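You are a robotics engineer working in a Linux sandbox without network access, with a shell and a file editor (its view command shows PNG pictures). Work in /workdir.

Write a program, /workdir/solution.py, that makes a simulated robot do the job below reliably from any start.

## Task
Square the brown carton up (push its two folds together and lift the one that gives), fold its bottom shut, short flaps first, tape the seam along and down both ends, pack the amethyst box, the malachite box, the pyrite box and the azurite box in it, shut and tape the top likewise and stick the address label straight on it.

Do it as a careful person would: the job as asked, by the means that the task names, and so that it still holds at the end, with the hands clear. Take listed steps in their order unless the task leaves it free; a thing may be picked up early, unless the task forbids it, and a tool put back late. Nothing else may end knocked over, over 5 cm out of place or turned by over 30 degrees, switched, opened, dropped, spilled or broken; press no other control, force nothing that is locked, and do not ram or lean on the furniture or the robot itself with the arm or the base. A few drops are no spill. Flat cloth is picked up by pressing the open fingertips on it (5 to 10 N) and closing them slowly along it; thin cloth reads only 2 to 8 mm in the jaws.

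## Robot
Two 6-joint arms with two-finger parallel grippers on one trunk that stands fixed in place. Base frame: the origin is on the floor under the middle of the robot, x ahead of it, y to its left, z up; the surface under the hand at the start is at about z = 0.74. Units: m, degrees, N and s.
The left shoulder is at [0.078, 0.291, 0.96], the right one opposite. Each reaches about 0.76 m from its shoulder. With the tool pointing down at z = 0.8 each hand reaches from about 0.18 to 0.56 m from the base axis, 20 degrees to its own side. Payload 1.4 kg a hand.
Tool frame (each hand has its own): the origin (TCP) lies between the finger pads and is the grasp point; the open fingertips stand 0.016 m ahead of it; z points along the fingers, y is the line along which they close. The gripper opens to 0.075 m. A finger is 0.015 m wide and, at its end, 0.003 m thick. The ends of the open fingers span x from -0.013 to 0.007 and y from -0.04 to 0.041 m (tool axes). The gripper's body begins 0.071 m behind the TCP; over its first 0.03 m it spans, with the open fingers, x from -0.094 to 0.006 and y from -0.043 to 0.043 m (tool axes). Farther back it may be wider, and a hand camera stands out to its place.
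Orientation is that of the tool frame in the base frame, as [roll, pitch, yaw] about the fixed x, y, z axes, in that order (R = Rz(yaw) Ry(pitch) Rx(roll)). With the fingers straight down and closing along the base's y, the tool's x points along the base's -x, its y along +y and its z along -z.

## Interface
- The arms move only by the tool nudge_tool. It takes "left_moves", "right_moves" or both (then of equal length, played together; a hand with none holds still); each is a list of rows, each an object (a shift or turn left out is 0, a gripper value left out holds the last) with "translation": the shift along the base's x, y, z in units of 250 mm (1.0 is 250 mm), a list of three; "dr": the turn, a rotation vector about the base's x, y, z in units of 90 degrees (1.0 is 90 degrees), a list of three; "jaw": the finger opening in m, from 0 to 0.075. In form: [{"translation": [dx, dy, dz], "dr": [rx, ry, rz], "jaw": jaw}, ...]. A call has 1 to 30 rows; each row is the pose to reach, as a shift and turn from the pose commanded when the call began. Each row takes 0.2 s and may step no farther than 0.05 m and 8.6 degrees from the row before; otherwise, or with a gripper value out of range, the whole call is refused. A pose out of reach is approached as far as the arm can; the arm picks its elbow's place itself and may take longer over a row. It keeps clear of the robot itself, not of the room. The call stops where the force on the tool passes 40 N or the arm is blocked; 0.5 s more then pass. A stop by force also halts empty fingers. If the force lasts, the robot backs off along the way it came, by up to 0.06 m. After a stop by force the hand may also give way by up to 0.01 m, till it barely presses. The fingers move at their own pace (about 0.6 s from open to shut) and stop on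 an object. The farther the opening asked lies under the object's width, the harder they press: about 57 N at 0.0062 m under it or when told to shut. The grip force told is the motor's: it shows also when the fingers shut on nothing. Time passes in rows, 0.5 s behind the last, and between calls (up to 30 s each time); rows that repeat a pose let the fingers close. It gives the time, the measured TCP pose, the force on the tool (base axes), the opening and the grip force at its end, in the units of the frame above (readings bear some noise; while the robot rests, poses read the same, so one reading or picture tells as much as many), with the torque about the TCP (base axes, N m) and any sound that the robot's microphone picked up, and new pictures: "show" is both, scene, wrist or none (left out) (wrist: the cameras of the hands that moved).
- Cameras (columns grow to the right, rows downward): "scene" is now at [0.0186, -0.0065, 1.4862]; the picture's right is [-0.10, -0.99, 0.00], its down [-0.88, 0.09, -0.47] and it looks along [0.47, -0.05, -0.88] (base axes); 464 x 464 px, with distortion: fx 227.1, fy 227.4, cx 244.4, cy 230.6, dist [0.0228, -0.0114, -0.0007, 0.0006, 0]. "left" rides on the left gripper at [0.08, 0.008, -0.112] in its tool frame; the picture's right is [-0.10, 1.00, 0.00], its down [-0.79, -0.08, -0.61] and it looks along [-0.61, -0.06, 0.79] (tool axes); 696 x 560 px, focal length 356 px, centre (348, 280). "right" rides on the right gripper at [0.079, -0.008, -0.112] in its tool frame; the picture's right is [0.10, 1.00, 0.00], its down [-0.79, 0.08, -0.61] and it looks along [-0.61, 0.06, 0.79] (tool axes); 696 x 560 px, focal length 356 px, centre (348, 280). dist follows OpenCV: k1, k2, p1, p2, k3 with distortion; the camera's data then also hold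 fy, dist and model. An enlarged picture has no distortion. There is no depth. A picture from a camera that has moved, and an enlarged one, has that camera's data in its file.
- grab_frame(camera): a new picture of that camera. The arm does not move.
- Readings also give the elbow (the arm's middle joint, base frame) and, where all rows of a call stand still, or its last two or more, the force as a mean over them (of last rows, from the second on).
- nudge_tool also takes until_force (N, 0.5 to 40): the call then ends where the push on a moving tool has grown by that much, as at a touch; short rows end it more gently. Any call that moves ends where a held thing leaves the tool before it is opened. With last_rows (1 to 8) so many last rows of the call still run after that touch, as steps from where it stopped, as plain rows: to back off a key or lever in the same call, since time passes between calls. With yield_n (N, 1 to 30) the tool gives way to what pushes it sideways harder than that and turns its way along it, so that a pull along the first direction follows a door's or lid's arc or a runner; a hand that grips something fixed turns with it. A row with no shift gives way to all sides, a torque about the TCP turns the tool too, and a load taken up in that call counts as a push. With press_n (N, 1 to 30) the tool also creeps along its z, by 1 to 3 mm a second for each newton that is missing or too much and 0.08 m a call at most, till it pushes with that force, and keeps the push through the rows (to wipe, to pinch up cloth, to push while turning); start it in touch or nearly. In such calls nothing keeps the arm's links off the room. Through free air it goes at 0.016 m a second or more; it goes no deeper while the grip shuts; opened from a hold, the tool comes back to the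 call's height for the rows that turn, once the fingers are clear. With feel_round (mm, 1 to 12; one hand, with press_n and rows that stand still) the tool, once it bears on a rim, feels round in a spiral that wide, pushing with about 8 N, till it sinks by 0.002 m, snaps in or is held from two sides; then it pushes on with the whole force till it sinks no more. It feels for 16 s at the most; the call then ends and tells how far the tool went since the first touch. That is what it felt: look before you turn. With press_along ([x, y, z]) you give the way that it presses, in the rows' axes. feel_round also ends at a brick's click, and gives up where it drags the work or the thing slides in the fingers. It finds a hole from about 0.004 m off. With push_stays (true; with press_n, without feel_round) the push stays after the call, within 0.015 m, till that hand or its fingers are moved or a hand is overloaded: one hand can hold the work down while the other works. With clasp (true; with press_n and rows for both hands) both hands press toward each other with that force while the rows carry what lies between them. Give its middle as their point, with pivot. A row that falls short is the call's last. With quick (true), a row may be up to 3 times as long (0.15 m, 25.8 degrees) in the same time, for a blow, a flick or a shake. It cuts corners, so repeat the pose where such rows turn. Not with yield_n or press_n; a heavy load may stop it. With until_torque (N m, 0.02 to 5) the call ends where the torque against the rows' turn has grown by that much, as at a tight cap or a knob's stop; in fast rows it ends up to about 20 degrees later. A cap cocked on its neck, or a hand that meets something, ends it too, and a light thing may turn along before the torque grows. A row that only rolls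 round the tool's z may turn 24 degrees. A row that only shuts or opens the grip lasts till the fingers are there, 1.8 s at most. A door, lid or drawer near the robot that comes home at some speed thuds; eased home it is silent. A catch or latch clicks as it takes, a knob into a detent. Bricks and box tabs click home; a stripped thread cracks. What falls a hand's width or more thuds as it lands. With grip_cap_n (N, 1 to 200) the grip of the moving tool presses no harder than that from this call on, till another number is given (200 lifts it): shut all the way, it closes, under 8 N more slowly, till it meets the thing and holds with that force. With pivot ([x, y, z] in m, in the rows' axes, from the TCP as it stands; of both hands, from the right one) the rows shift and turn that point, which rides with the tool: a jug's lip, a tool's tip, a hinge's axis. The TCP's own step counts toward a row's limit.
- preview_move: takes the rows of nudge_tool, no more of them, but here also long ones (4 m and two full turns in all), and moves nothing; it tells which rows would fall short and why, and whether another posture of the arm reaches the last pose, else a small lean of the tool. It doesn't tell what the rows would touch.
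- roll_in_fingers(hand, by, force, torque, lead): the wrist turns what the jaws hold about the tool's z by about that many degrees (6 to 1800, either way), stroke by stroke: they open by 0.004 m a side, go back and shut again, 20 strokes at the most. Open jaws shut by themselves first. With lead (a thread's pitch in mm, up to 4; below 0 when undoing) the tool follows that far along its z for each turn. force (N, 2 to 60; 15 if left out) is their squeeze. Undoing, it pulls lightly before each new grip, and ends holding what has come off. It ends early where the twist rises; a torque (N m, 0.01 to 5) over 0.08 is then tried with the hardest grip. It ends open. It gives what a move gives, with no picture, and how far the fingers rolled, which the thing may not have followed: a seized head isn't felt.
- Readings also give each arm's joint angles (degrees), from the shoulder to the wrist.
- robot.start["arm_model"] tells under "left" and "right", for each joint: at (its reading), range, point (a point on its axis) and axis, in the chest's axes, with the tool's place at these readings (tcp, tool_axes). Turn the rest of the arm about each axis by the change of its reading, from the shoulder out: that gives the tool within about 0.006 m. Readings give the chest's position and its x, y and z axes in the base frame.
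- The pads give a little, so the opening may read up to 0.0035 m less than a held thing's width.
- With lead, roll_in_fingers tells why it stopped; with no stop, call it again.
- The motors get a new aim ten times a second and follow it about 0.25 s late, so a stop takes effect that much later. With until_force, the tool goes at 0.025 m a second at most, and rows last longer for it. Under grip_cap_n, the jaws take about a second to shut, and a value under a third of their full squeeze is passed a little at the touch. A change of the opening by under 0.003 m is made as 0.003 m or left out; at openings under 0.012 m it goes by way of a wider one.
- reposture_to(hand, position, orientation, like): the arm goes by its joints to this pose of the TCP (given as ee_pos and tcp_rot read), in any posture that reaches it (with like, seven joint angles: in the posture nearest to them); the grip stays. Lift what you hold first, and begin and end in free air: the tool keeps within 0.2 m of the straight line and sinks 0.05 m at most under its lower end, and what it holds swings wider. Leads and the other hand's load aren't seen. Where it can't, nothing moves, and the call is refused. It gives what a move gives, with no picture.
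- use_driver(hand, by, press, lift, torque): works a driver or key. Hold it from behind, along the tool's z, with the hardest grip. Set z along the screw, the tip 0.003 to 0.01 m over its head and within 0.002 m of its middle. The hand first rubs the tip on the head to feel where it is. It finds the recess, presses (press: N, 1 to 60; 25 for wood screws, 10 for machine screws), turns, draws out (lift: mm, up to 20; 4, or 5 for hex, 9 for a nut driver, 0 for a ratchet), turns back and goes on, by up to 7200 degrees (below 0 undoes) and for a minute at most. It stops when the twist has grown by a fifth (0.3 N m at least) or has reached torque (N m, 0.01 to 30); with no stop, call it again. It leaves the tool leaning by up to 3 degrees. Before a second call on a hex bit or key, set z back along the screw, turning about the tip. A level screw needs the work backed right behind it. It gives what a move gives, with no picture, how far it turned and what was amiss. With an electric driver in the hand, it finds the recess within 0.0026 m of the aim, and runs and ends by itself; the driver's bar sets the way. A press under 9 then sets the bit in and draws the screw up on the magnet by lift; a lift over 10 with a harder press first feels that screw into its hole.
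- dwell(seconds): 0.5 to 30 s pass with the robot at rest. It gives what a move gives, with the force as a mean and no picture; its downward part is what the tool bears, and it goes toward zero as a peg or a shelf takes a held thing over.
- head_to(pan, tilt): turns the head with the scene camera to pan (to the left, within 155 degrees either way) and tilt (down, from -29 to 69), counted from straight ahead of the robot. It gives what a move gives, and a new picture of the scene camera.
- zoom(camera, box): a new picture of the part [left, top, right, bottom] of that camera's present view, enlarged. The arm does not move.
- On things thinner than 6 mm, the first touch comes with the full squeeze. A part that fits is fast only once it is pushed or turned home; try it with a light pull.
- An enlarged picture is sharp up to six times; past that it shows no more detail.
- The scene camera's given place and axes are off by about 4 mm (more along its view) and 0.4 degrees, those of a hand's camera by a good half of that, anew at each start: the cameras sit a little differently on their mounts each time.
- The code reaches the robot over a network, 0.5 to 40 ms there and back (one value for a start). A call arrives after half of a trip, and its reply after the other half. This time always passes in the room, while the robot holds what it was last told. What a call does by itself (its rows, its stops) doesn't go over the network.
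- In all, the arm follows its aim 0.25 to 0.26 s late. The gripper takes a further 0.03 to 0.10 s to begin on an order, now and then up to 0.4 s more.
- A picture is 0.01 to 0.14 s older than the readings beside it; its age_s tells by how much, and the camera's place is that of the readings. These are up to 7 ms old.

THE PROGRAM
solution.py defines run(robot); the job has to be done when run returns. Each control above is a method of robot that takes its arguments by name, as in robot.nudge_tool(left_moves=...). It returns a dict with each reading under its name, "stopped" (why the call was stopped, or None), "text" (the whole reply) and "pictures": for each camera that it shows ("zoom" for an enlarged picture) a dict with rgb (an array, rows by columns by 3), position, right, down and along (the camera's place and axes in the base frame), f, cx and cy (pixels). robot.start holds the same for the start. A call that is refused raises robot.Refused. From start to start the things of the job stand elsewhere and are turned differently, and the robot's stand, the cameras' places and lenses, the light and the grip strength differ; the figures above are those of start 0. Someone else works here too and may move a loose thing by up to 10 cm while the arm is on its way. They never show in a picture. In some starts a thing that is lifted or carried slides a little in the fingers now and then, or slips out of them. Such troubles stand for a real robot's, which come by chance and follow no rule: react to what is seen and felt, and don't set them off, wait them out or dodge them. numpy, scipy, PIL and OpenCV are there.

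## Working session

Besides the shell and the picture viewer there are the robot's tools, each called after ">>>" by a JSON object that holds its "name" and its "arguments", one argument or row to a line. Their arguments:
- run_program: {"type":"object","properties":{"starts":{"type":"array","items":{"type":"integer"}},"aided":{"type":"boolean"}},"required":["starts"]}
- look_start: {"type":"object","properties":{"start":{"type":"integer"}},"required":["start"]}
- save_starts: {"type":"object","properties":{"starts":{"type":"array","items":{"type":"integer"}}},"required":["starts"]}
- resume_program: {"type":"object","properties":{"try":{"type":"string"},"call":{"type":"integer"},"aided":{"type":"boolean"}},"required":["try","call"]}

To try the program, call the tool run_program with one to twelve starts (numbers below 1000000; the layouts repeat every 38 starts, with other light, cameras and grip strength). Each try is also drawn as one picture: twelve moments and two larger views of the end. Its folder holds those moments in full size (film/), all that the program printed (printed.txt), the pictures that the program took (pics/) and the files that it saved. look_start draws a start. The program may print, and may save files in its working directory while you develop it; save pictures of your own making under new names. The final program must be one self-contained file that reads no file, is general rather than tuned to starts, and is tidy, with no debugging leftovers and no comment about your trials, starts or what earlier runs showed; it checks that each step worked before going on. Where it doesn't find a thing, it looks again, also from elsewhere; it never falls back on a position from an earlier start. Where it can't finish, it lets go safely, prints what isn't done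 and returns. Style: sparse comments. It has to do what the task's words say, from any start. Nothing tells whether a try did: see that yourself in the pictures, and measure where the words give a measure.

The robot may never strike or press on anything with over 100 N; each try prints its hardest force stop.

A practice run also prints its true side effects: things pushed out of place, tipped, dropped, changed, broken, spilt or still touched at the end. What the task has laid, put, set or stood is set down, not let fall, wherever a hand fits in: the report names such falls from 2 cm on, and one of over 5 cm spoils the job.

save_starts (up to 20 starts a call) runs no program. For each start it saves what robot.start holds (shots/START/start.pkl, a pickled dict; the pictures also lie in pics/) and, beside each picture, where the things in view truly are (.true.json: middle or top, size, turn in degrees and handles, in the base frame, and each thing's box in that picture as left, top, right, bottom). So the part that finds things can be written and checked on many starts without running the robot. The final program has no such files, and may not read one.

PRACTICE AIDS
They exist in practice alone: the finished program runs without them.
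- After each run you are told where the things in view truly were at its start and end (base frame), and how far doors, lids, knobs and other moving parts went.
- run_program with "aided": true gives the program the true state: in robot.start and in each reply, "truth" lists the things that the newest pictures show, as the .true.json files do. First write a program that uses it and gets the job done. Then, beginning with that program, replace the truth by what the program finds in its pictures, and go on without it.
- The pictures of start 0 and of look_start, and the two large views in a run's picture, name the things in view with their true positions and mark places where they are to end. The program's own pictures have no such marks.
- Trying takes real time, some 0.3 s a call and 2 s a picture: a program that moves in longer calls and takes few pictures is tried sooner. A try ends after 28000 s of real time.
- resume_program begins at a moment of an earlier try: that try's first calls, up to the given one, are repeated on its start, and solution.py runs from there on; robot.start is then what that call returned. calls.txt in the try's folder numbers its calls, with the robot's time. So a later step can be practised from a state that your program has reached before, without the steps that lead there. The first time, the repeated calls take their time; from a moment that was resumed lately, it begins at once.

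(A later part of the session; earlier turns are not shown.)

View /tmp/labels131.png

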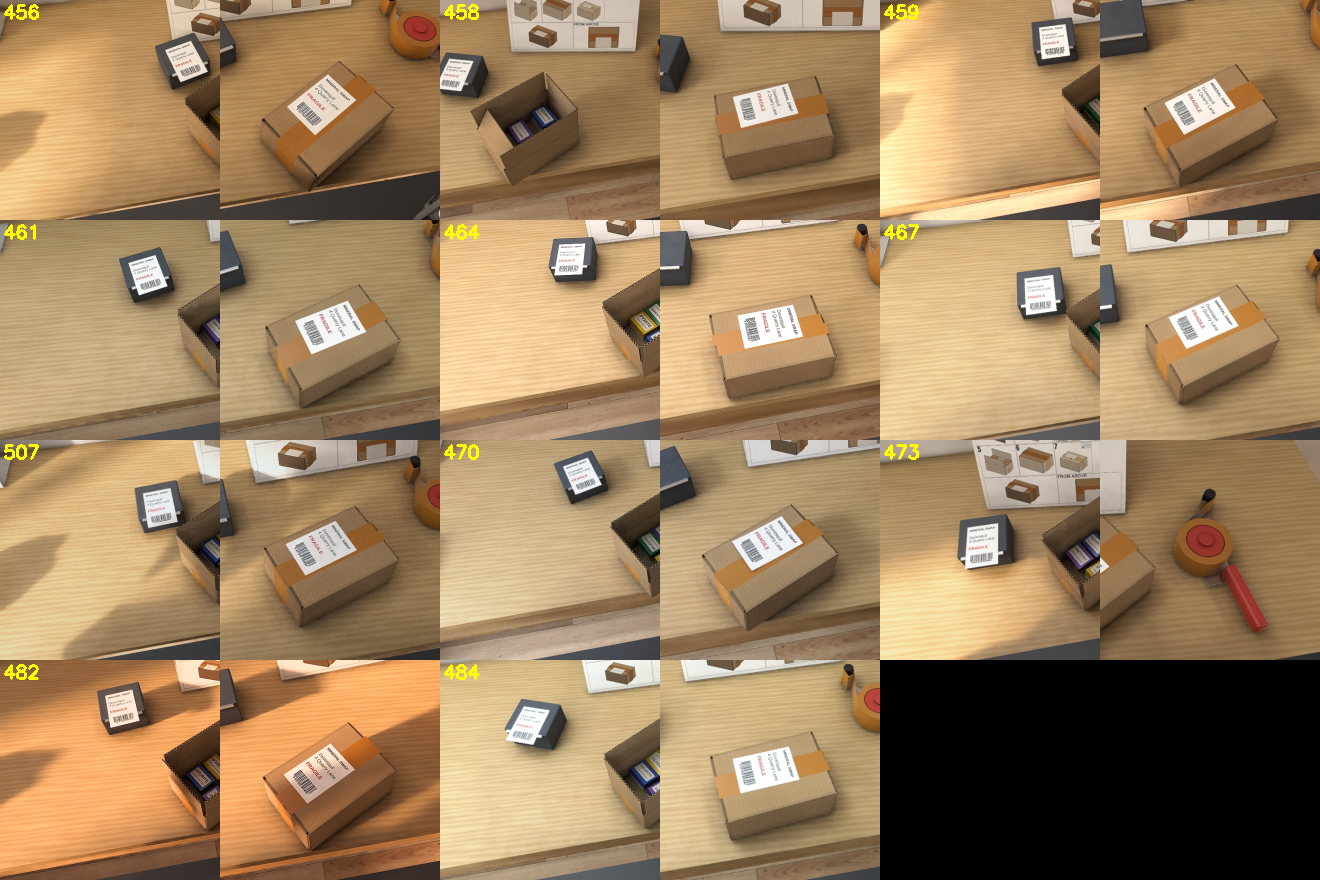

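View /tmp/ends131.png

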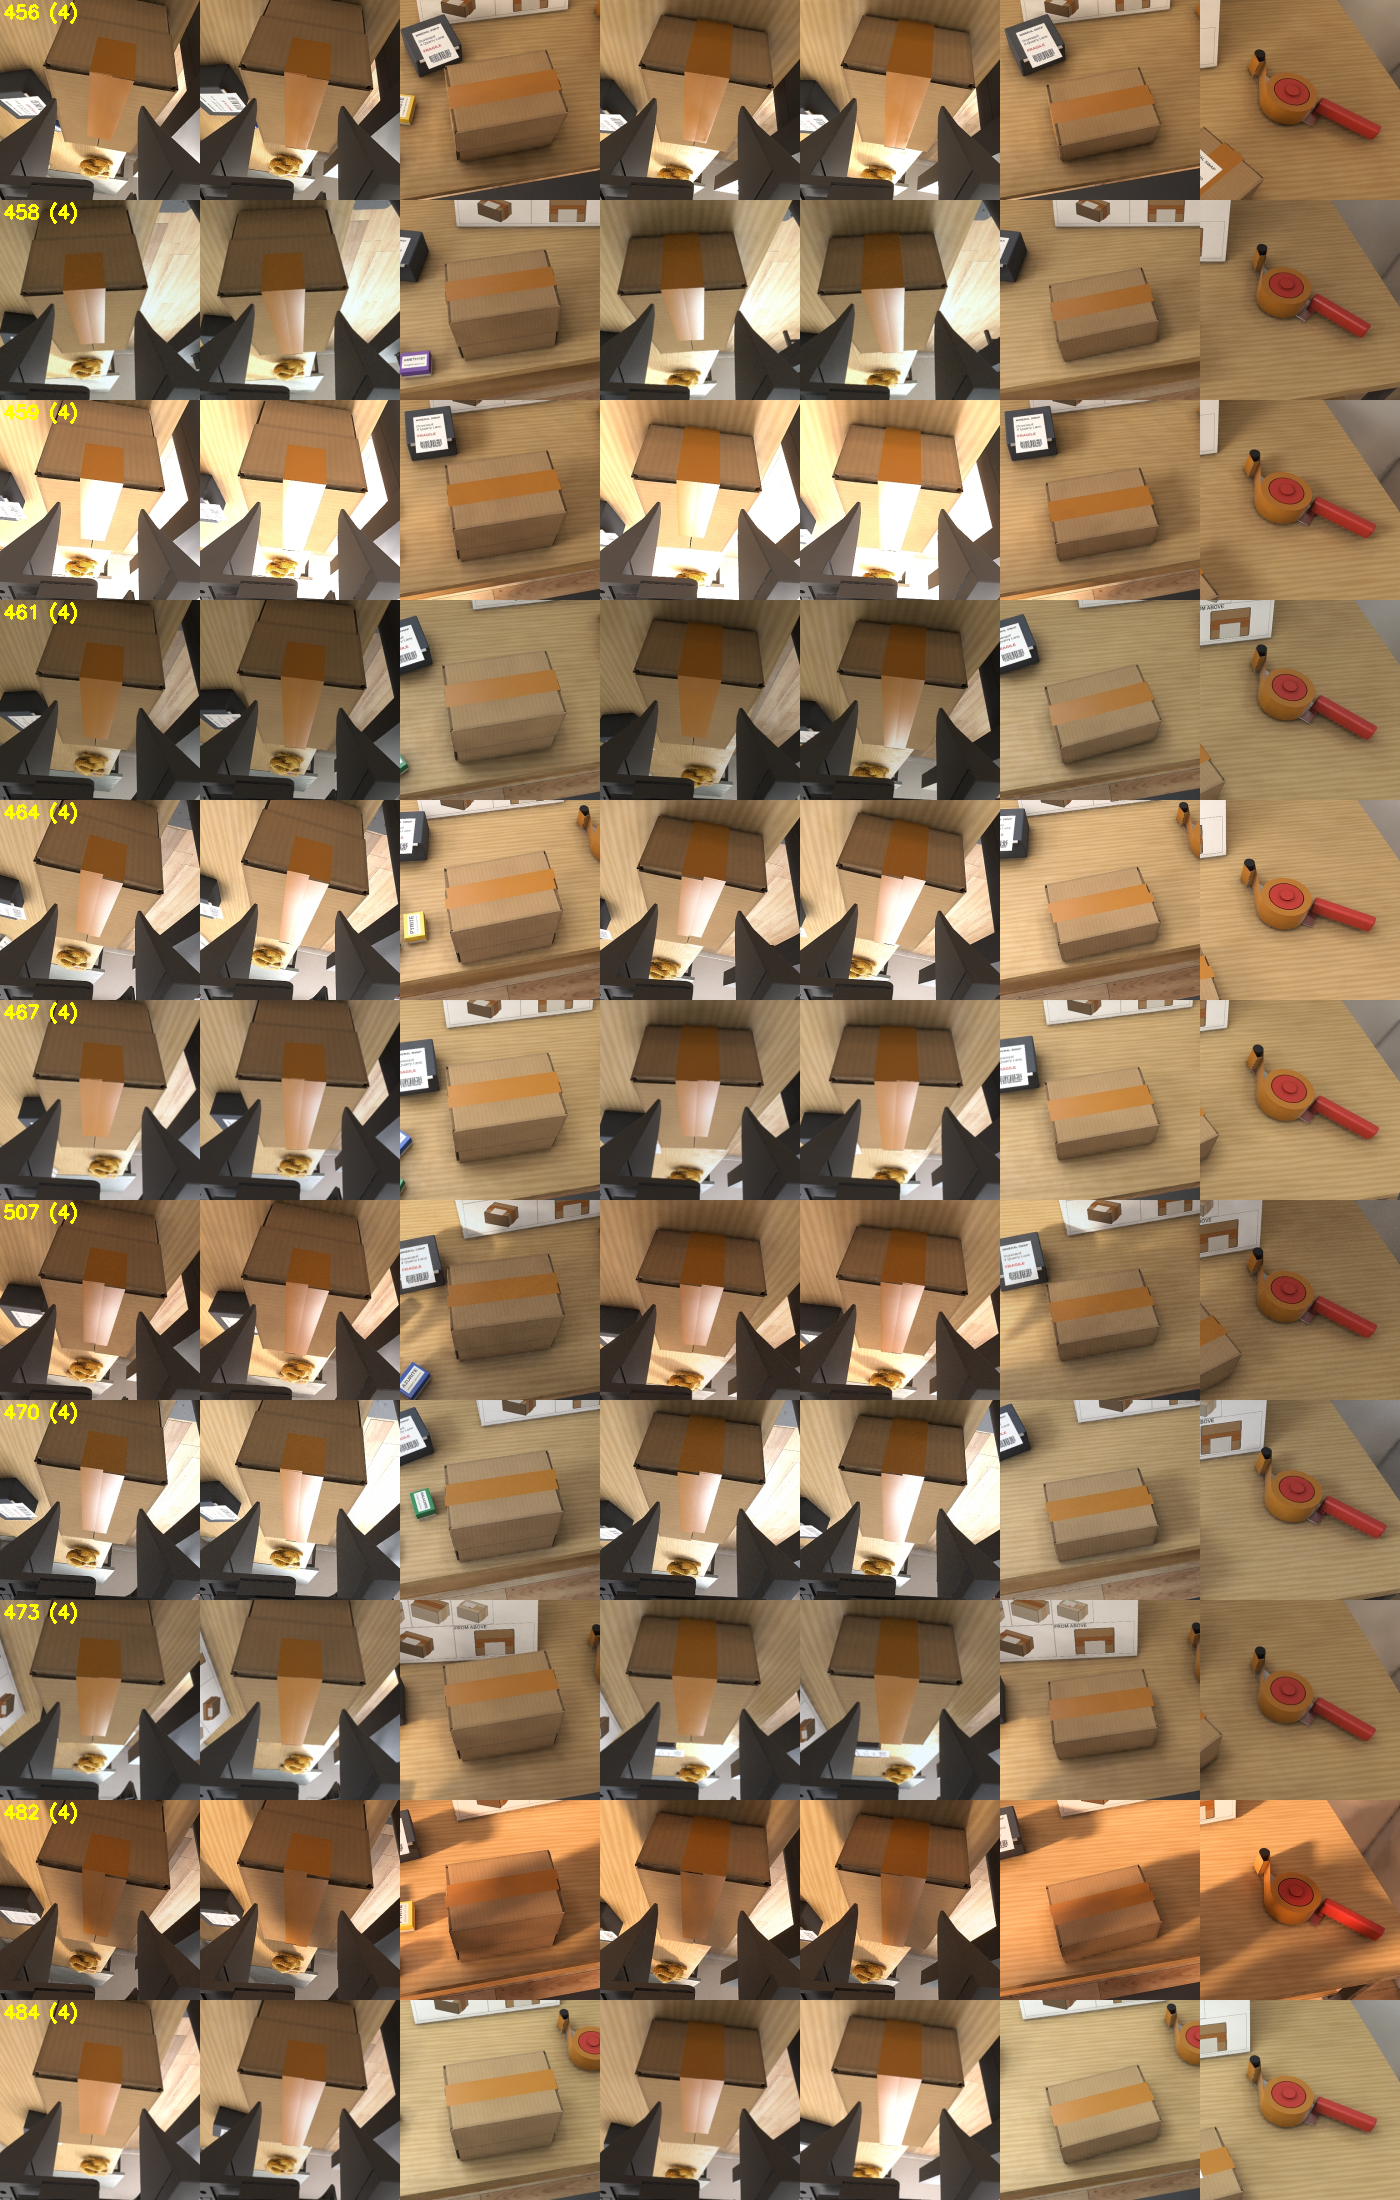

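```bash
cd /workdir && grep -n -B14 -A3 "left the tool" runs/131_start468/calls.txt | cut -c1-150; ls runs/131_start468/film; grep -n -B3 -A1 "left the tool" runs/122_start237/calls.txt | cut -c1-150
```

```text
00_0s.png
01_60s.png
02_157s.png
03_256s.png
04_499s.png
05_773s.png
06_1040s.png
07_1081s.png
08_1160s.png
09_1203s.png
10_1282s.png
11_1314s.png
```

```bash
cd /workdir && grep -n -i "stop" runs/131_start468/calls.txt | head; awk '{print}' runs/131_start468/calls.txt | sed -n '470,545p' | cut -c1-60 | paste - - - | column -t -s$'\t'
```

```text
bash: column: command not found
```

View /workdir/runs/131_start468/film.png

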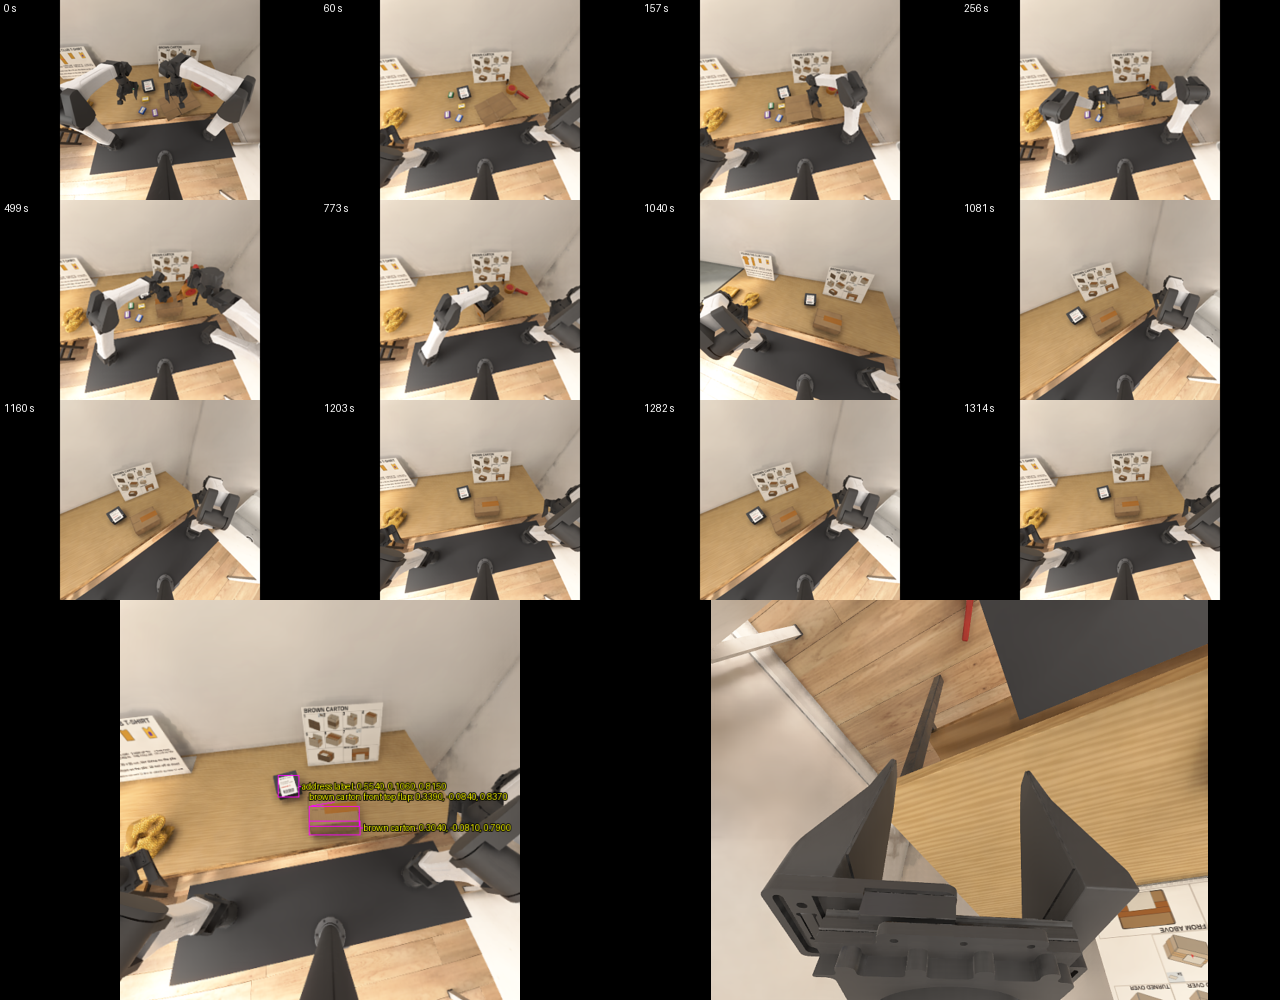

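```bash
cd /workdir && cmp solution.py old/final_c.py && echo same && wc -l solution.py && cat runs/131_start468/printed.txt | tail -20 && ls runs/131_start468 && grep -n "" runs/131_start468/calls.txt | awk -F'[ :]' '{print}' | sed -n 1,5p
```

```text
same
2630 solution.py
tape one end (top): a move ended early: stopped in row 14 (right hand): the held thing left the tool; the commanded pose is now the measured one
tape one end (top): not found: tape gun
tape one end (top): not found: tape gun
tape one end (top): not found: tape gun
tape one end (top): not found: tape gun
tape one end (top): not found: tape gun
tape one end (top): not found: tape gun
tape one end (top): not found: tape gun
Not done: tape one end (top); turn the carton round (top); tape the other end (top); stick the label on; put the tape gun back
calls.txt
film
film.png
pics
printed.txt
solution.py
1:1 3.5 s nudge_tool
2:2 4.5 s head_to
3:3 5.2 s nudge_tool
4:4 5.3 s zoom
5:5 5.3 s zoom
```

```bash
cd /workdir && cat src/i_tape.py
```

```text
# -------------------------------------------------------------------- tape

GUN_WEIGHT, GUN_BALANCE = UP * 4.5, vec(0.02, -0.005, -0.003)
# How a fallen gun is held so that it tips on towards its plate; then how the hand swings off it, and how far it tips to its right.
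NEXT_LIE = {'flipped': 'rising', 'roller up': 'tipping right', 'roller down': 'tipping left'}
RELEASE = {'rising': (-35, 0), 'tipping right': (-50, 0.028), 'tipping left': (50, -0.028)}
GUN_BALLS = np.array([(*(ROLL + heading(a) * 0.028), 0.028) for a in range(0, 360, 60)]
                     + [(0.105, -0.025, 0, 0.028), (0.135, -0.04, 0, 0.028), (0.14, -0.005, 0, 0.028)]
                     + [(x, -0.017, 0, 0.015) for x in (-0.14, -0.11)])


@dataclass(frozen=True, eq=False)
class GunGrip:
    """Where the right hand holds the gun, and its axes, in those of the gun; how wide that is there."""
    at: np.ndarray
    axes: np.ndarray
    width: float = 0.021

    def opening(self, play):
        return min(self.width + play, 0.075)

    def pose(self, bot, origin, G, jaw=None, push=None):
        """Without a push the table bears the gun."""
        P, R = origin + G @ self.at, G @ self.axes
        if push is None:
            return {'right': bot.pose('right', P, R, jaw, np.zeros(3))}
        torque = np.cross(G @ (ROLLER - self.at), push) + np.cross(G @ (GUN_BALANCE - self.at), GUN_WEIGHT)
        return {'right': bot.pose('right', P, R, jaw, np.zeros(3), push + GUN_WEIGHT, torque)}

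    def over(self, bot, gun, off=0.0, jaw=None, held=False):
        """So high over a gun that lies there, or holding it so high over that place."""
        return self.pose(bot, gun.at(up=off), gun.axes, jaw, np.zeros(3) if held else None)

    def leaving(self, bot, gun):
        """From a tilted gun the lower finger first swings out from under the handle."""
        if gun.lie not in RELEASE:
            return [self.over(bot, gun, 0.06)]
        swing, aside = RELEASE[gun.lie]
        axes, fallen = rot(EX, swing) @ self.axes, replace(gun, centre=gun.centre + gun.right * aside)
        return [GunGrip(level(self.at) - axes[:, 2] * back, axes).over(bot, fallen, jaw=self.opening(0.04)) for back in (0, 0.07)]

    def reach(self, bot, gun):
        return least_room(self.over(bot, gun), self.over(bot, gun, 0.05, held=True), *self.leaving(bot, gun))

    def margin(self, job, gun):
        arm = job.bot.sweep(self.over(job.bot, gun, jaw=self.opening(0.029)), *self.leaving(job.bot, gun)[1:])
        close = [TABLE_TOP] + (gun.blocks()[1:] if self.at[0] < 0 else [])
        return min(self.reach(job.bot, gun), 10, 1000 * gap(*arm, close) + 12, 500 * gap(*arm, job.blocks(job.gun)) + 6)

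    def in_hand(self, point):
        return (point - self.at) @ self.axes


def grips_for(lie, places, width, sides=(0,)):
    return [GunGrip(vec(*at), Gun(np.zeros(3), 0, lie).tilt.T @ down(0, lean, side) @ rot(UP, turn), width)
            for side in sides for at in places for turn in (0, 180) for lean in (20, 8, 32, -4, 44, -16, -28, -40)]


BY_HANDLE = {lie: grips_for(lie, [(along, -0.017, high) for along in (-0.07, -0.09)], *how) for lie, high, *how in
             (('flat', 0, 0.021, (0, 15, -15)), ('flipped', -0.008, 0.021), ('roller up', 0, 0.034), ('roller down', 0, 0.034))}
BY_ROLL = {lie: grips_for(lie, [ROLL + EY * high], 0.053, (0, 12, -12)) for lie, high in (('roller up', -0.032), ('roller down', 0.026))}
# The wrist can bring the gun to the carton only with this grip, and it takes that only on a gun that points well to the left.
WORKING = GunGrip(vec(-0.055, -0.017, 0), down(0, 12) @ rot(UP, 180))


def take_gun(job, grip):
    bot = job.bot
    job.travel(grip.over(bot, job.gun, 0.06, grip.opening(0.039)))
    bot.settle('right')
    seen, score = fit(job.look_from('right'), job.gun, 0.022, 10, 0.012 * (job.gun.lie == 'flat'))
    print('   gun', round(score, 2), mm(seen.centre - job.gun.centre), round(seen.yaw - job.gun.yaw))
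    if score < (0.4 if seen.lie == 'flat' else 0.3):
        raise Trouble('the tape gun is not where it was')
    bot.go(grip.over(bot, seen, 0.025))
    bot.settle('right')
    bot.go(grip.over(bot, seen), step=0.012)
    if abs(bot.grip('right', 0, rows=6, grip_cap_n=200) - grip.width) > 0.002 + 0.15 * grip.width:
        bot.grip('right', grip.opening(0.039))
        raise Trouble('the tape gun is not in the fingers')
    job.gun, job.gun_grip, job.gun_from = None, grip, job.gun
    bot.load['right'] = (np.column_stack([grip.in_hand(GUN_BALLS[:, :3]), GUN_BALLS[:, 3]]),)
    bot.go(grip.over(bot, seen, 0.005, held=True), grip.over(bot, seen, 0.03, held=True), step=0.015)


def carry_gun(job, origin, G):
    """Keeps it close over the table and to the right of the carton, so that it can't fall far; else it goes over all things."""
    bot, grip, radii = job.bot, job.gun_grip, GUN_BALLS[:, 3]
    goal = grip.pose(bot, origin, G, push=np.zeros(3))
    path = joint_path('right', bot.read('right'), grip.pose(bot, origin, G)['right'], 16)[:-1]

    def detour(height, aside):
        way, least = [], np.inf
        for i, (p, R) in enumerate(path):
            axes, leeway = R @ grip.axes.T, 0.035 * min(i + 1, len(path) - i)
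            middle, balls = p - bot.offset['right'] - axes @ grip.at, GUN_BALLS[:, :3] @ axes.T
            middle += UP * np.clip(height - (middle[2] + balls[:, 2] - radii).min(), -leeway, 3 * leeway)
            middle -= EY * next((d for d in np.arange(0, min(aside, leeway), 0.01)
                                 if gap(middle + balls - EY * d, radii, job.carton.blocks()) > 0.03), min(aside, leeway))
            way.append(grip.pose(bot, middle, axes, push=np.zeros(3)))
            least = min(least, gap(middle + balls, radii, job.blocks()))
        return min(least_room(*way) - 3, 1000 * min(least - 0.012, gap(*bot.sweep(*way[1:-1]), job.blocks())), 0), way
    ways = (detour(TABLE + height, aside) for height, aside in ((0.032, 0.1), (0.032, 0.04), (0.08, 0.06), (0.2, 0)))
    bot.go(*max(ways, key=lambda rated: rated[0])[1], goal, step=0.03)


def put_gun(job, there):
    bot, grip = job.bot, job.gun_grip
    carry_gun(job, there.at(up=0.03), there.axes)
    bot.go(grip.over(bot, there, 0.002, held=True), grip.over(bot, there), step=0.008)
    bot.load['right'] = ()
    job.gun, job.gun_grip = there, None
    bot.grip('right', grip.opening(0.019 if there.lie in RELEASE else 0.039))
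    bot.go(*grip.leaving(bot, there), step=0.02)


def see_gun(job):
    job.park('right')
    job.gun = job.find('tape gun', find_gun, job.gun, 0.45)


def room_round(job, gun):
    """How far a gun that lay so would keep from the other things and from the table's edge."""
    middles = gun.at(GUN_BALLS[:, :3])
    return min(gap(middles, GUN_BALLS[:, 3], job.blocks(job.gun)), gun.at(ROLL)[0] - job.table_from - 0.04, 0.58 - middles[:9, 0].max())


def handiness(job, gun):
    return max(grip.margin(job, gun) for grip in BY_HANDLE[gun.lie][:32])


def lay_anew(job, grips, lie):
    """Sets the gun down in this lie, where there is room and its handle is within reach."""
    lying = job.gun

    def merit(gun):
        fallen = Gun(gun.centre + gun.right * RELEASE[lie][1] * 2, gun.yaw) if lie in RELEASE else gun
        return (200 * min(room_round(job, gun), room_round(job, fallen), 0.04) - 10 * apart(gun.centre, lying.centre)
                - 0.01 * abs(wrap(gun.yaw - lying.yaw)) - 60 * max(0, apart(gun.at(HANDLE), (0.06, -0.3)) - 0.47))
    spots = [lying.centre] + [vec(x, y, 0) for x in (0.42, 0.47, 0.52) for y in (-0.38, -0.44, -0.5)]
    places = {gun: merit(gun) + (0 if lie in RELEASE else handiness(job, gun)) for yaw in range(0, 360, 24)
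              for gun in sorted((Gun(P, lying.yaw + yaw, lie) for P in spots), key=merit)[-3:]}
    grips = sorted(((grip.margin(job, lying), grip) for grip in grips), key=lambda rated: -rated[0])[:14]
    _, grip, there = max(((min(margin, grip.margin(job, gun)) + worth, grip, gun)
                          for gun, worth in places.items() for margin, grip in grips), key=lambda plan: plan[0])
    print('   roll', round(grip.margin(job, lying)), round(grip.margin(job, there)), mm(there.centre[:2]), round(wrap(there.yaw)), mm(grip.at), np.round(grip.axes[:, 2], 2))
    take_gun(job, grip)
    put_gun(job, there)


def right_gun(job):
    """Brings a fallen gun within reach and, a quarter turn at a time, on to its plate."""
    def merit(shift):
        moved = replace(job.gun, centre=job.gun.centre + shift)
        return min(handiness(job, moved), 1000 * room_round(job, moved))
    for _ in range(7):
        lie = job.gun.lie
        print('   lies', job.gun.lie, mm(job.gun.centre[:2]), round(job.gun.yaw), tgun(job.bot))
        if any(grip.margin(job, job.gun) > 2 for grip in BY_HANDLE[lie]):
            if lie == 'flat':
                return
            lay_anew(job, BY_HANDLE[lie], NEXT_LIE[lie])
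        elif lie in BY_ROLL:
            lay_anew(job, BY_ROLL[lie], lie)
        else:
            shift = max((heading(a) * d for a in range(0, 360, 45) for d in (0.06, 0.12)), key=merit)
            drag(job, ['right'], job.gun, job.gun.at(ROLL, 0.031), shift, 10)
        see_gun(job)
    raise Trouble('the tape gun cannot be set right')


def move_gun(job, there):
    """Where no grip serves both places, it turns the gun as far as one can and takes it anew."""
    for _ in range(4):
        right_gun(job)
        stops = [replace(there, yaw=there.yaw + part * wrap(job.gun.yaw - there.yaw)) for part in (0, 0.3, 0.5, 0.7, 0.9)]
        grips = [(grip.margin(job, job.gun), grip) for grip in BY_HANDLE['flat']]
        for stop in stops:
            margin, grip = max(((min(margin, grip.margin(job, stop)), grip) for margin, grip in grips), key=lambda rated: rated[0])
            if margin > 2:
                break
        else:
            raise Trouble('the tape gun is out of reach')
        take_gun(job, grip)
        put_gun(job, stop)
        if stop is stops[0]:
            return
    raise Trouble('the tape gun cannot be brought round')


def gun_stand(job):
    """Where the gun lies between its uses."""
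    def cost(gun):
        return (max(0, 12 - WORKING.reach(job.bot, gun)) + max(0, 12 - BY_HANDLE['flat'][0].reach(job.bot, gun)) + 0.02 * gun.yaw
                + 200 * max(0, 0.26 - distance(job.spot, gun)) + 300 * max(0, job.table_from + 0.08 - gun.centre[0])
                + 300 * max(0, 0.07 - min(distance(gun.place(part), job.carton) for part in (ROLL, ROLLER)))
                + 10 * apart(gun.centre, job.gun_home.centre))
    return min((Gun(vec(x, y, 0), yaw) for x in np.arange(0.38, 0.57, 0.03) for y in np.arange(-0.53, -0.35, 0.03)
                for yaw in (42, 50, 60)), key=cost)


def head_down(carton, right, up):
    """The gun's middle and axes with its roller at this place in the plane of the seam."""
    G = rot(carton.ahead, 5) @ np.column_stack([-UP, carton.right, -carton.ahead])
    return carton.at(right, 0, up) - G @ ROLLER, G


def rolling(bot, carton, right, up, push=np.zeros(3), off=np.zeros(3)):
    origin, G = head_down(carton, right, up)
    return WORKING.pose(bot, origin + off, G, push=push)


def holding(bot, carton, up, jaw, force, ahead=0.0):
    """The left hand with a finger on each long flap."""
    return {'left': bot.pose('left', carton.at(-0.01, ahead, up), down(carton.yaw - 90, 40), jaw, vec(-0.003, 0, 0.015), force)}


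def press_flaps(job):
    """The open fingers have to come down outside both flaps; where a strip has not taken, they try a little to one side."""
    bot, ahead = job.bot, (-0.004, -0.01, 0.003)[job.strips_lost % 3]
    job.see_carton()
    job.travel(holding(bot, job.carton, 0.08, 0.075, np.zeros(3), ahead))
    bot.settle('left')
    bot.go(*[holding(bot, job.carton, up, jaw, -UP * force, np.interp(up, (0.012, 0.04), (0, ahead))) for up, jaw, force in
             ((0.04, 0.075, 0), (0.034, 0.062, 6), (0.024, 0.048, 11), (0.012, 0.038, 13), (0.002, 0.036, 17))], step=0.008, hold=1)
    job.see_carton(flaps=SHUT)


def find_bias(job, pic, end, seen):
    """What the roller is off its reading: a light touch on the seam tells its height, and the picture the rest."""
    bot, heights = job.bot, []
    for up in np.arange(0.05, -0.03, -0.007):
        bot.go(rolling(bot, job.carton, 0.05, up, off=end - seen))
        heights.append(bot.point('right', WORKING.in_hand(ROLLER))[2])
        if len(heights) > 3 and heights[-3] - heights[-1] < 0.004:
            bot.go(rolling(bot, job.carton, 0.055, up + 0.04, off=end - seen))
            print('   touch', mm(np.array(heights) - job.carton.hinge))
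            return end - pic.point(pic.pixel(seen), end[2] - heights[-1] + job.carton.hinge + CARD + ROLLER_RADIUS)
    raise Trouble('the roller does not meet the carton')


def stroke(job):
    """Rolls out to the right end, then up its wall, along the seam past the middle and back."""
    bot = job.bot
    wall, top = LENGTH / 2 + 0.0025 + ROLLER_RADIUS, CARD + ROLLER_RADIUS
    carry_gun(job, *head_down(job.carton, 0.2, TABLE + 0.055 - job.carton.hinge))
    press_flaps(job)
    carton, lag = job.carton, np.zeros(3)
    bot.go(rolling(bot, carton, 0.17, -0.03))
    end = bot.point('right', WORKING.in_hand(ROLLER + UP * 0.025))
    pic = job.look(end, 0.2)
    seen = find_roller(pic, end)
    if seen is None:
        raise Trouble('the roller of the tape gun is not to be seen')
    bot.go(rolling(bot, carton, 0.16, 0.055))
    bias = find_bias(job, pic, end, seen)
    print('   roller', mm(end - seen), mm(bias))

    def miss(right, up):
        return carton.at(right, 0, up) + bias - bot.point('right', WORKING.in_hand(ROLLER))

    def gun(right, up, inward=0.0, downward=0.0):
        return rolling(bot, carton, right, up, -carton.right * inward - UP * downward, bias + lag)

    def both(right, up, inward=0.0, downward=0.0):
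        return {**gun(right, up, inward, downward), **holding(bot, carton, 0.002, 0.036, carton.right * inward - UP * 17)}

    def bring(right, up):
        for _ in range(3):
            bot.go(both(right, up), step=0.015)
            if np.linalg.norm(miss(right, up)) < 0.005:
                break
            lag[:] = np.clip(lag + miss(right, up), -0.03, 0.03)
        if np.linalg.norm(miss(right, up)) > 0.018:
            raise Trouble('the tape gun is held up')
        lag[:] = carton.ahead * (lag @ carton.ahead)

    def set_on(right):
        bring(right, top + 0.014)
        bot.go(both(right, top), both(right, top, 0, 7), step=0.008, hold=1)
    set_on(0.07)
    bot.go(both(0.112, top, 0, 7), both(wall + 0.012, 0, 0, 2), step=0.006)
    bring(wall + 0.015, -0.046)
    bot.go(both(wall, -0.046), both(wall, -0.046, 6.5), step=0.008, hold=1)
    bot.go(both(wall, -0.002, 6.5), step=0.005, hold=1)
    bot.go(both(wall + 0.004, 0), both(wall, top + 0.024), step=0.01)
    set_on(0.08)
    bot.go(both(0.03, top, 1, 7.5), step=0.006)
    bot.go(holding(bot, carton, 0.004, 0.036, -UP * 8), holding(bot, carton, 0.01, 0.036, np.zeros(3)),
           holding(bot, carton, 0.04, 0.036, np.zeros(3)), step=0.015)
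    job.park('left')
    # The lower the gun hangs, the sooner its strip ends.
    bot.go(gun(-0.045 - np.clip(1.2 * bias[2], -0.012, 0.015), top, 0, 7.5), step=0.006)
    bot.go(gun(0.095, top, 0, 6.5), step=0.008)
    bot.go(gun(0.095, top), gun(0.11, top + 0.025), gun(0.18, 0.02), step=0.014)


def end_is_taped(job):
    bot, carton = job.bot, job.carton
    job.travel({'right': bot.pose('right', carton.at(0.115, 0, 0.045), down(carton.yaw + 90, 25), 0.075)})
    bot.settle('right')
    close = job.look_from('right')
    job.park()
    pic = job.see_carton()
    print('   seam', np.round(seam_tint(pic, job.carton, np.arange(-0.1, 0.096, 0.015)), 2))
    return wall_is_taped(close, job.carton) and seam_tint(pic, job.carton, np.arange(-0.01, 0.096, 0.015)).min() > 0.12


def tape_end(job):
    stand = gun_stand(job)
    if job.gun.lie != 'flat' or job.gun.differs(stand, 0.04, 20) or WORKING.reach(job.bot, job.gun) < 3:
        move_gun(job, stand)
        job.see_carton()
    straighten(job)
    job.park('left')
    take_gun(job, WORKING)
    stroke(job)
    put_gun(job, stand)
    if not end_is_taped(job):
        job.strips_lost += 1
        raise Trouble('the tape did not take')


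def return_gun(job):
    def is_back(shift, turn):
        see_gun(job)
        return job.gun.lie == 'flat' and not job.gun.differs(job.gun_home, shift, turn)
    if not is_back(0.02, 10):
        # The arm gives under the load and sets it down short of its aim.
        move_gun(job, replace(job.gun_home, centre=job.gun_home.centre + EX * 0.022))
        if not is_back(0.035, 20):
            raise Trouble('the tape gun is not back in its place')
```

```bash
cd /workdir && awk '$2>930 && $2<1060' runs/131_start468/calls.txt | tr '\n' ';' ; echo; ls runs/131_start468/pics | tr '\n' ' ' | tail -c 2500; ls runs/131_start468/film; ls runs | grep -E "^12[0-9]_start237|^12[0-9]" | tr '\n' ' '
```

```text
483 931.0 s nudge_tool;484 931.7 s nudge_tool;485 931.7 s zoom;486 932.9 s nudge_tool;487 933.6 s nudge_tool;488 935.1 s nudge_tool;489 936.4 s nudge_tool;490 937.9 s nudge_tool;491 938.8 s nudge_tool;492 938.8 s zoom;493 943.2 s nudge_tool;494 947.1 s nudge_tool;495 947.8 s nudge_tool;496 947.8 s grab_frame;497 949.2 s nudge_tool;498 950.3 s nudge_tool;499 952.4 s nudge_tool;500 954.0 s nudge_tool;501 960.8 s nudge_tool;502 961.7 s nudge_tool;503 961.7 s zoom;504 967.4 s nudge_tool;505 968.1 s nudge_tool;506 973.4 s nudge_tool;507 973.5 s zoom;508 974.6 s nudge_tool;509 974.7 s zoom;510 976.0 s nudge_tool;511 977.5 s nudge_tool;512 978.2 s nudge_tool;513 978.9 s nudge_tool;514 979.6 s nudge_tool;515 980.3 s nudge_tool;516 981.1 s nudge_tool;517 981.8 s nudge_tool;518 982.7 s nudge_tool;519 983.5 s nudge_tool;520 984.2 s nudge_tool;521 986.9 s nudge_tool;522 990.2 s nudge_tool;523 991.1 s nudge_tool;524 993.5 s nudge_tool;525 996.0 s nudge_tool;526 998.3 s nudge_tool;527 999.4 s nudge_tool;528 1002.1 s nudge_tool;529 1004.8 s nudge_tool;530 1007.3 s nudge_tool;531 1013.0 s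 nudge_tool;532 1016.4 s nudge_tool;533 1020.7 s nudge_tool;534 1024.4 s nudge_tool;535 1025.1 s nudge_tool;536 1026.6 s nudge_tool;537 1027.3 s nudge_tool;538 1028.8 s nudge_tool;539 1030.2 s nudge_tool;540 1033.1 s nudge_tool;541 1033.8 s nudge_tool;542 1033.8 s zoom;543 1034.0 s zoom;544 1038.6 s nudge_tool;545 1038.6 s zoom;546 1038.7 s zoom;547 1038.7 s zoom;548 1040.1 s head_to;549 1040.1 s zoom;550 1040.1 s zoom;551 1040.2 s zoom;552 1040.2 s zoom;553 1041.8 s head_to;554 1041.8 s zoom;555 1041.8 s zoom;556 1041.9 s zoom;557 1041.9 s zoom;558 1043.2 s head_to;559 1049.2 s nudge_tool;560 1049.2 s grab_frame;561 1054.4 s nudge_tool;562 1058.3 s nudge_tool;563 1058.3 s grab_frame;
ng 658_zoom.json 658_zoom.png 659_scene.json 659_scene.png 660_zoom.json 660_zoom.png 661_zoom.json 661_zoom.png 662_zoom.json 662_zoom.png 663_zoom.json 663_zoom.png 664_scene.json 664_scene.png 665_zoom.json 665_zoom.png 666_zoom.json 666_zoom.png 667_zoom.json 667_zoom.png 668_zoom.json 668_zoom.png 669_scene.json 669_scene.png 671_left.json 671_left.png 674_right.json 674_right.png 677_left.json 677_left.png 682_zoom.json 682_zoom.png 683_zoom.json 683_zoom.png 685_zoom.json 685_zoom.png 686_zoom.json 686_zoom.png 687_zoom.json 687_zoom.png 688_scene.json 688_scene.png 689_zoom.json 689_zoom.png 690_zoom.json 690_zoom.png 691_zoom.json 691_zoom.png 692_zoom.json 692_zoom.png 693_scene.json 693_scene.png 694_zoom.json 694_zoom.png 695_zoom.json 695_zoom.png 696_zoom.json 696_zoom.png 697_zoom.json 697_zoom.png 698_scene.json 698_scene.png 700_left.json 700_left.png 703_right.json 703_right.png 706_left.json 706_left.png 712_zoom.json 712_zoom.png 713_zoom.json 713_zoom.png 715_zoom.json 715_zoom.png 716_zoom.json 716_zoom.png 717_zoom.json 717_zoom.png 718_scene.json 718_scene.png 719_zoom.json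 719_zoom.png 720_zoom.json 720_zoom.png 721_zoom.json 721_zoom.png 722_zoom.json 722_zoom.png 723_scene.json 723_scene.png 724_zoom.json 724_zoom.png 725_zoom.json 725_zoom.png 726_zoom.json 726_zoom.png 727_zoom.json 727_zoom.png 728_scene.json 728_scene.png 730_left.json 730_left.png 733_right.json 733_right.png 736_left.json 736_left.png 742_zoom.json 742_zoom.png 743_zoom.json 743_zoom.png 745_zoom.json 745_zoom.png 746_zoom.json 746_zoom.png 747_zoom.json 747_zoom.png 748_scene.json 748_scene.png 749_zoom.json 749_zoom.png 750_zoom.json 750_zoom.png 751_zoom.json 751_zoom.png 752_zoom.json 752_zoom.png 753_scene.json 753_scene.png 754_zoom.json 754_zoom.png 755_zoom.json 755_zoom.png 756_zoom.json 756_zoom.png 757_zoom.json 757_zoom.png 758_scene.json 758_scene.png 760_left.json 760_left.png 763_right.json 763_right.png 766_left.json 766_left.png 772_zoom.json 772_zoom.png 773_zoom.json 773_zoom.png 775_zoom.json 775_zoom.png 776_zoom.json 776_zoom.png 777_zoom.json 777_zoom.png 778_scene.json 778_scene.png 779_zoom.json 779_zoom.png 780_zoom.json 780_zoom.png 781_zoom.json 781_zoom.png 782_zoom.json 782_zoom.png 783_scene.json 783_scene.png 784_zoom.json 784_zoom.png 785_zoom.json 785_zoom.png 786_zoom.json 786_zoom.png 787_zoom.json 787_zoom.png 788_scene.json 788_scene.png 790_left.json 790_left.png 793_right.json 793_right.png 796_left.json 796_left.png 00_0s.png
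01_60s.png
02_157s.png
03_256s.png
04_499s.png
05_773s.png
06_1040s.png
07_1081s.png
08_1160s.png
09_1203s.png
10_1282s.png
11_1314s.png
120_start153 120_start171 120_start175 120_start182 120_start191 120_start194 120_start197 120_start200 120_start203 120_start206 120_start209 120_start212 121_start175 122_start228 122_start230 122_start231 122_start233 122_start234 122_start236 122_start237 122_start239 122_start240 122_start242 122_start243 122_start245 123_start237 124_start284 124_start286 124_start287 124_start290 124_start291 124_start292 124_start293 124_start294 124_start295 124_start297 124_start298 124_start299 125_start299 125_start337 125_start375 125_start413 126_start290 127_start310 127_start311 127_start319 127_start322 127_start326 127_start328 127_start331 127_start338 127_start339 127_start340 127_start341 127_start451 128_start310 128_start311 128_start319 128_start322 129_start457 129_start460 129_start465 129_start466 129_start469 129_start472 129_start475 129_start476 129_start477 129_start479 129_start481 129_start486 
```

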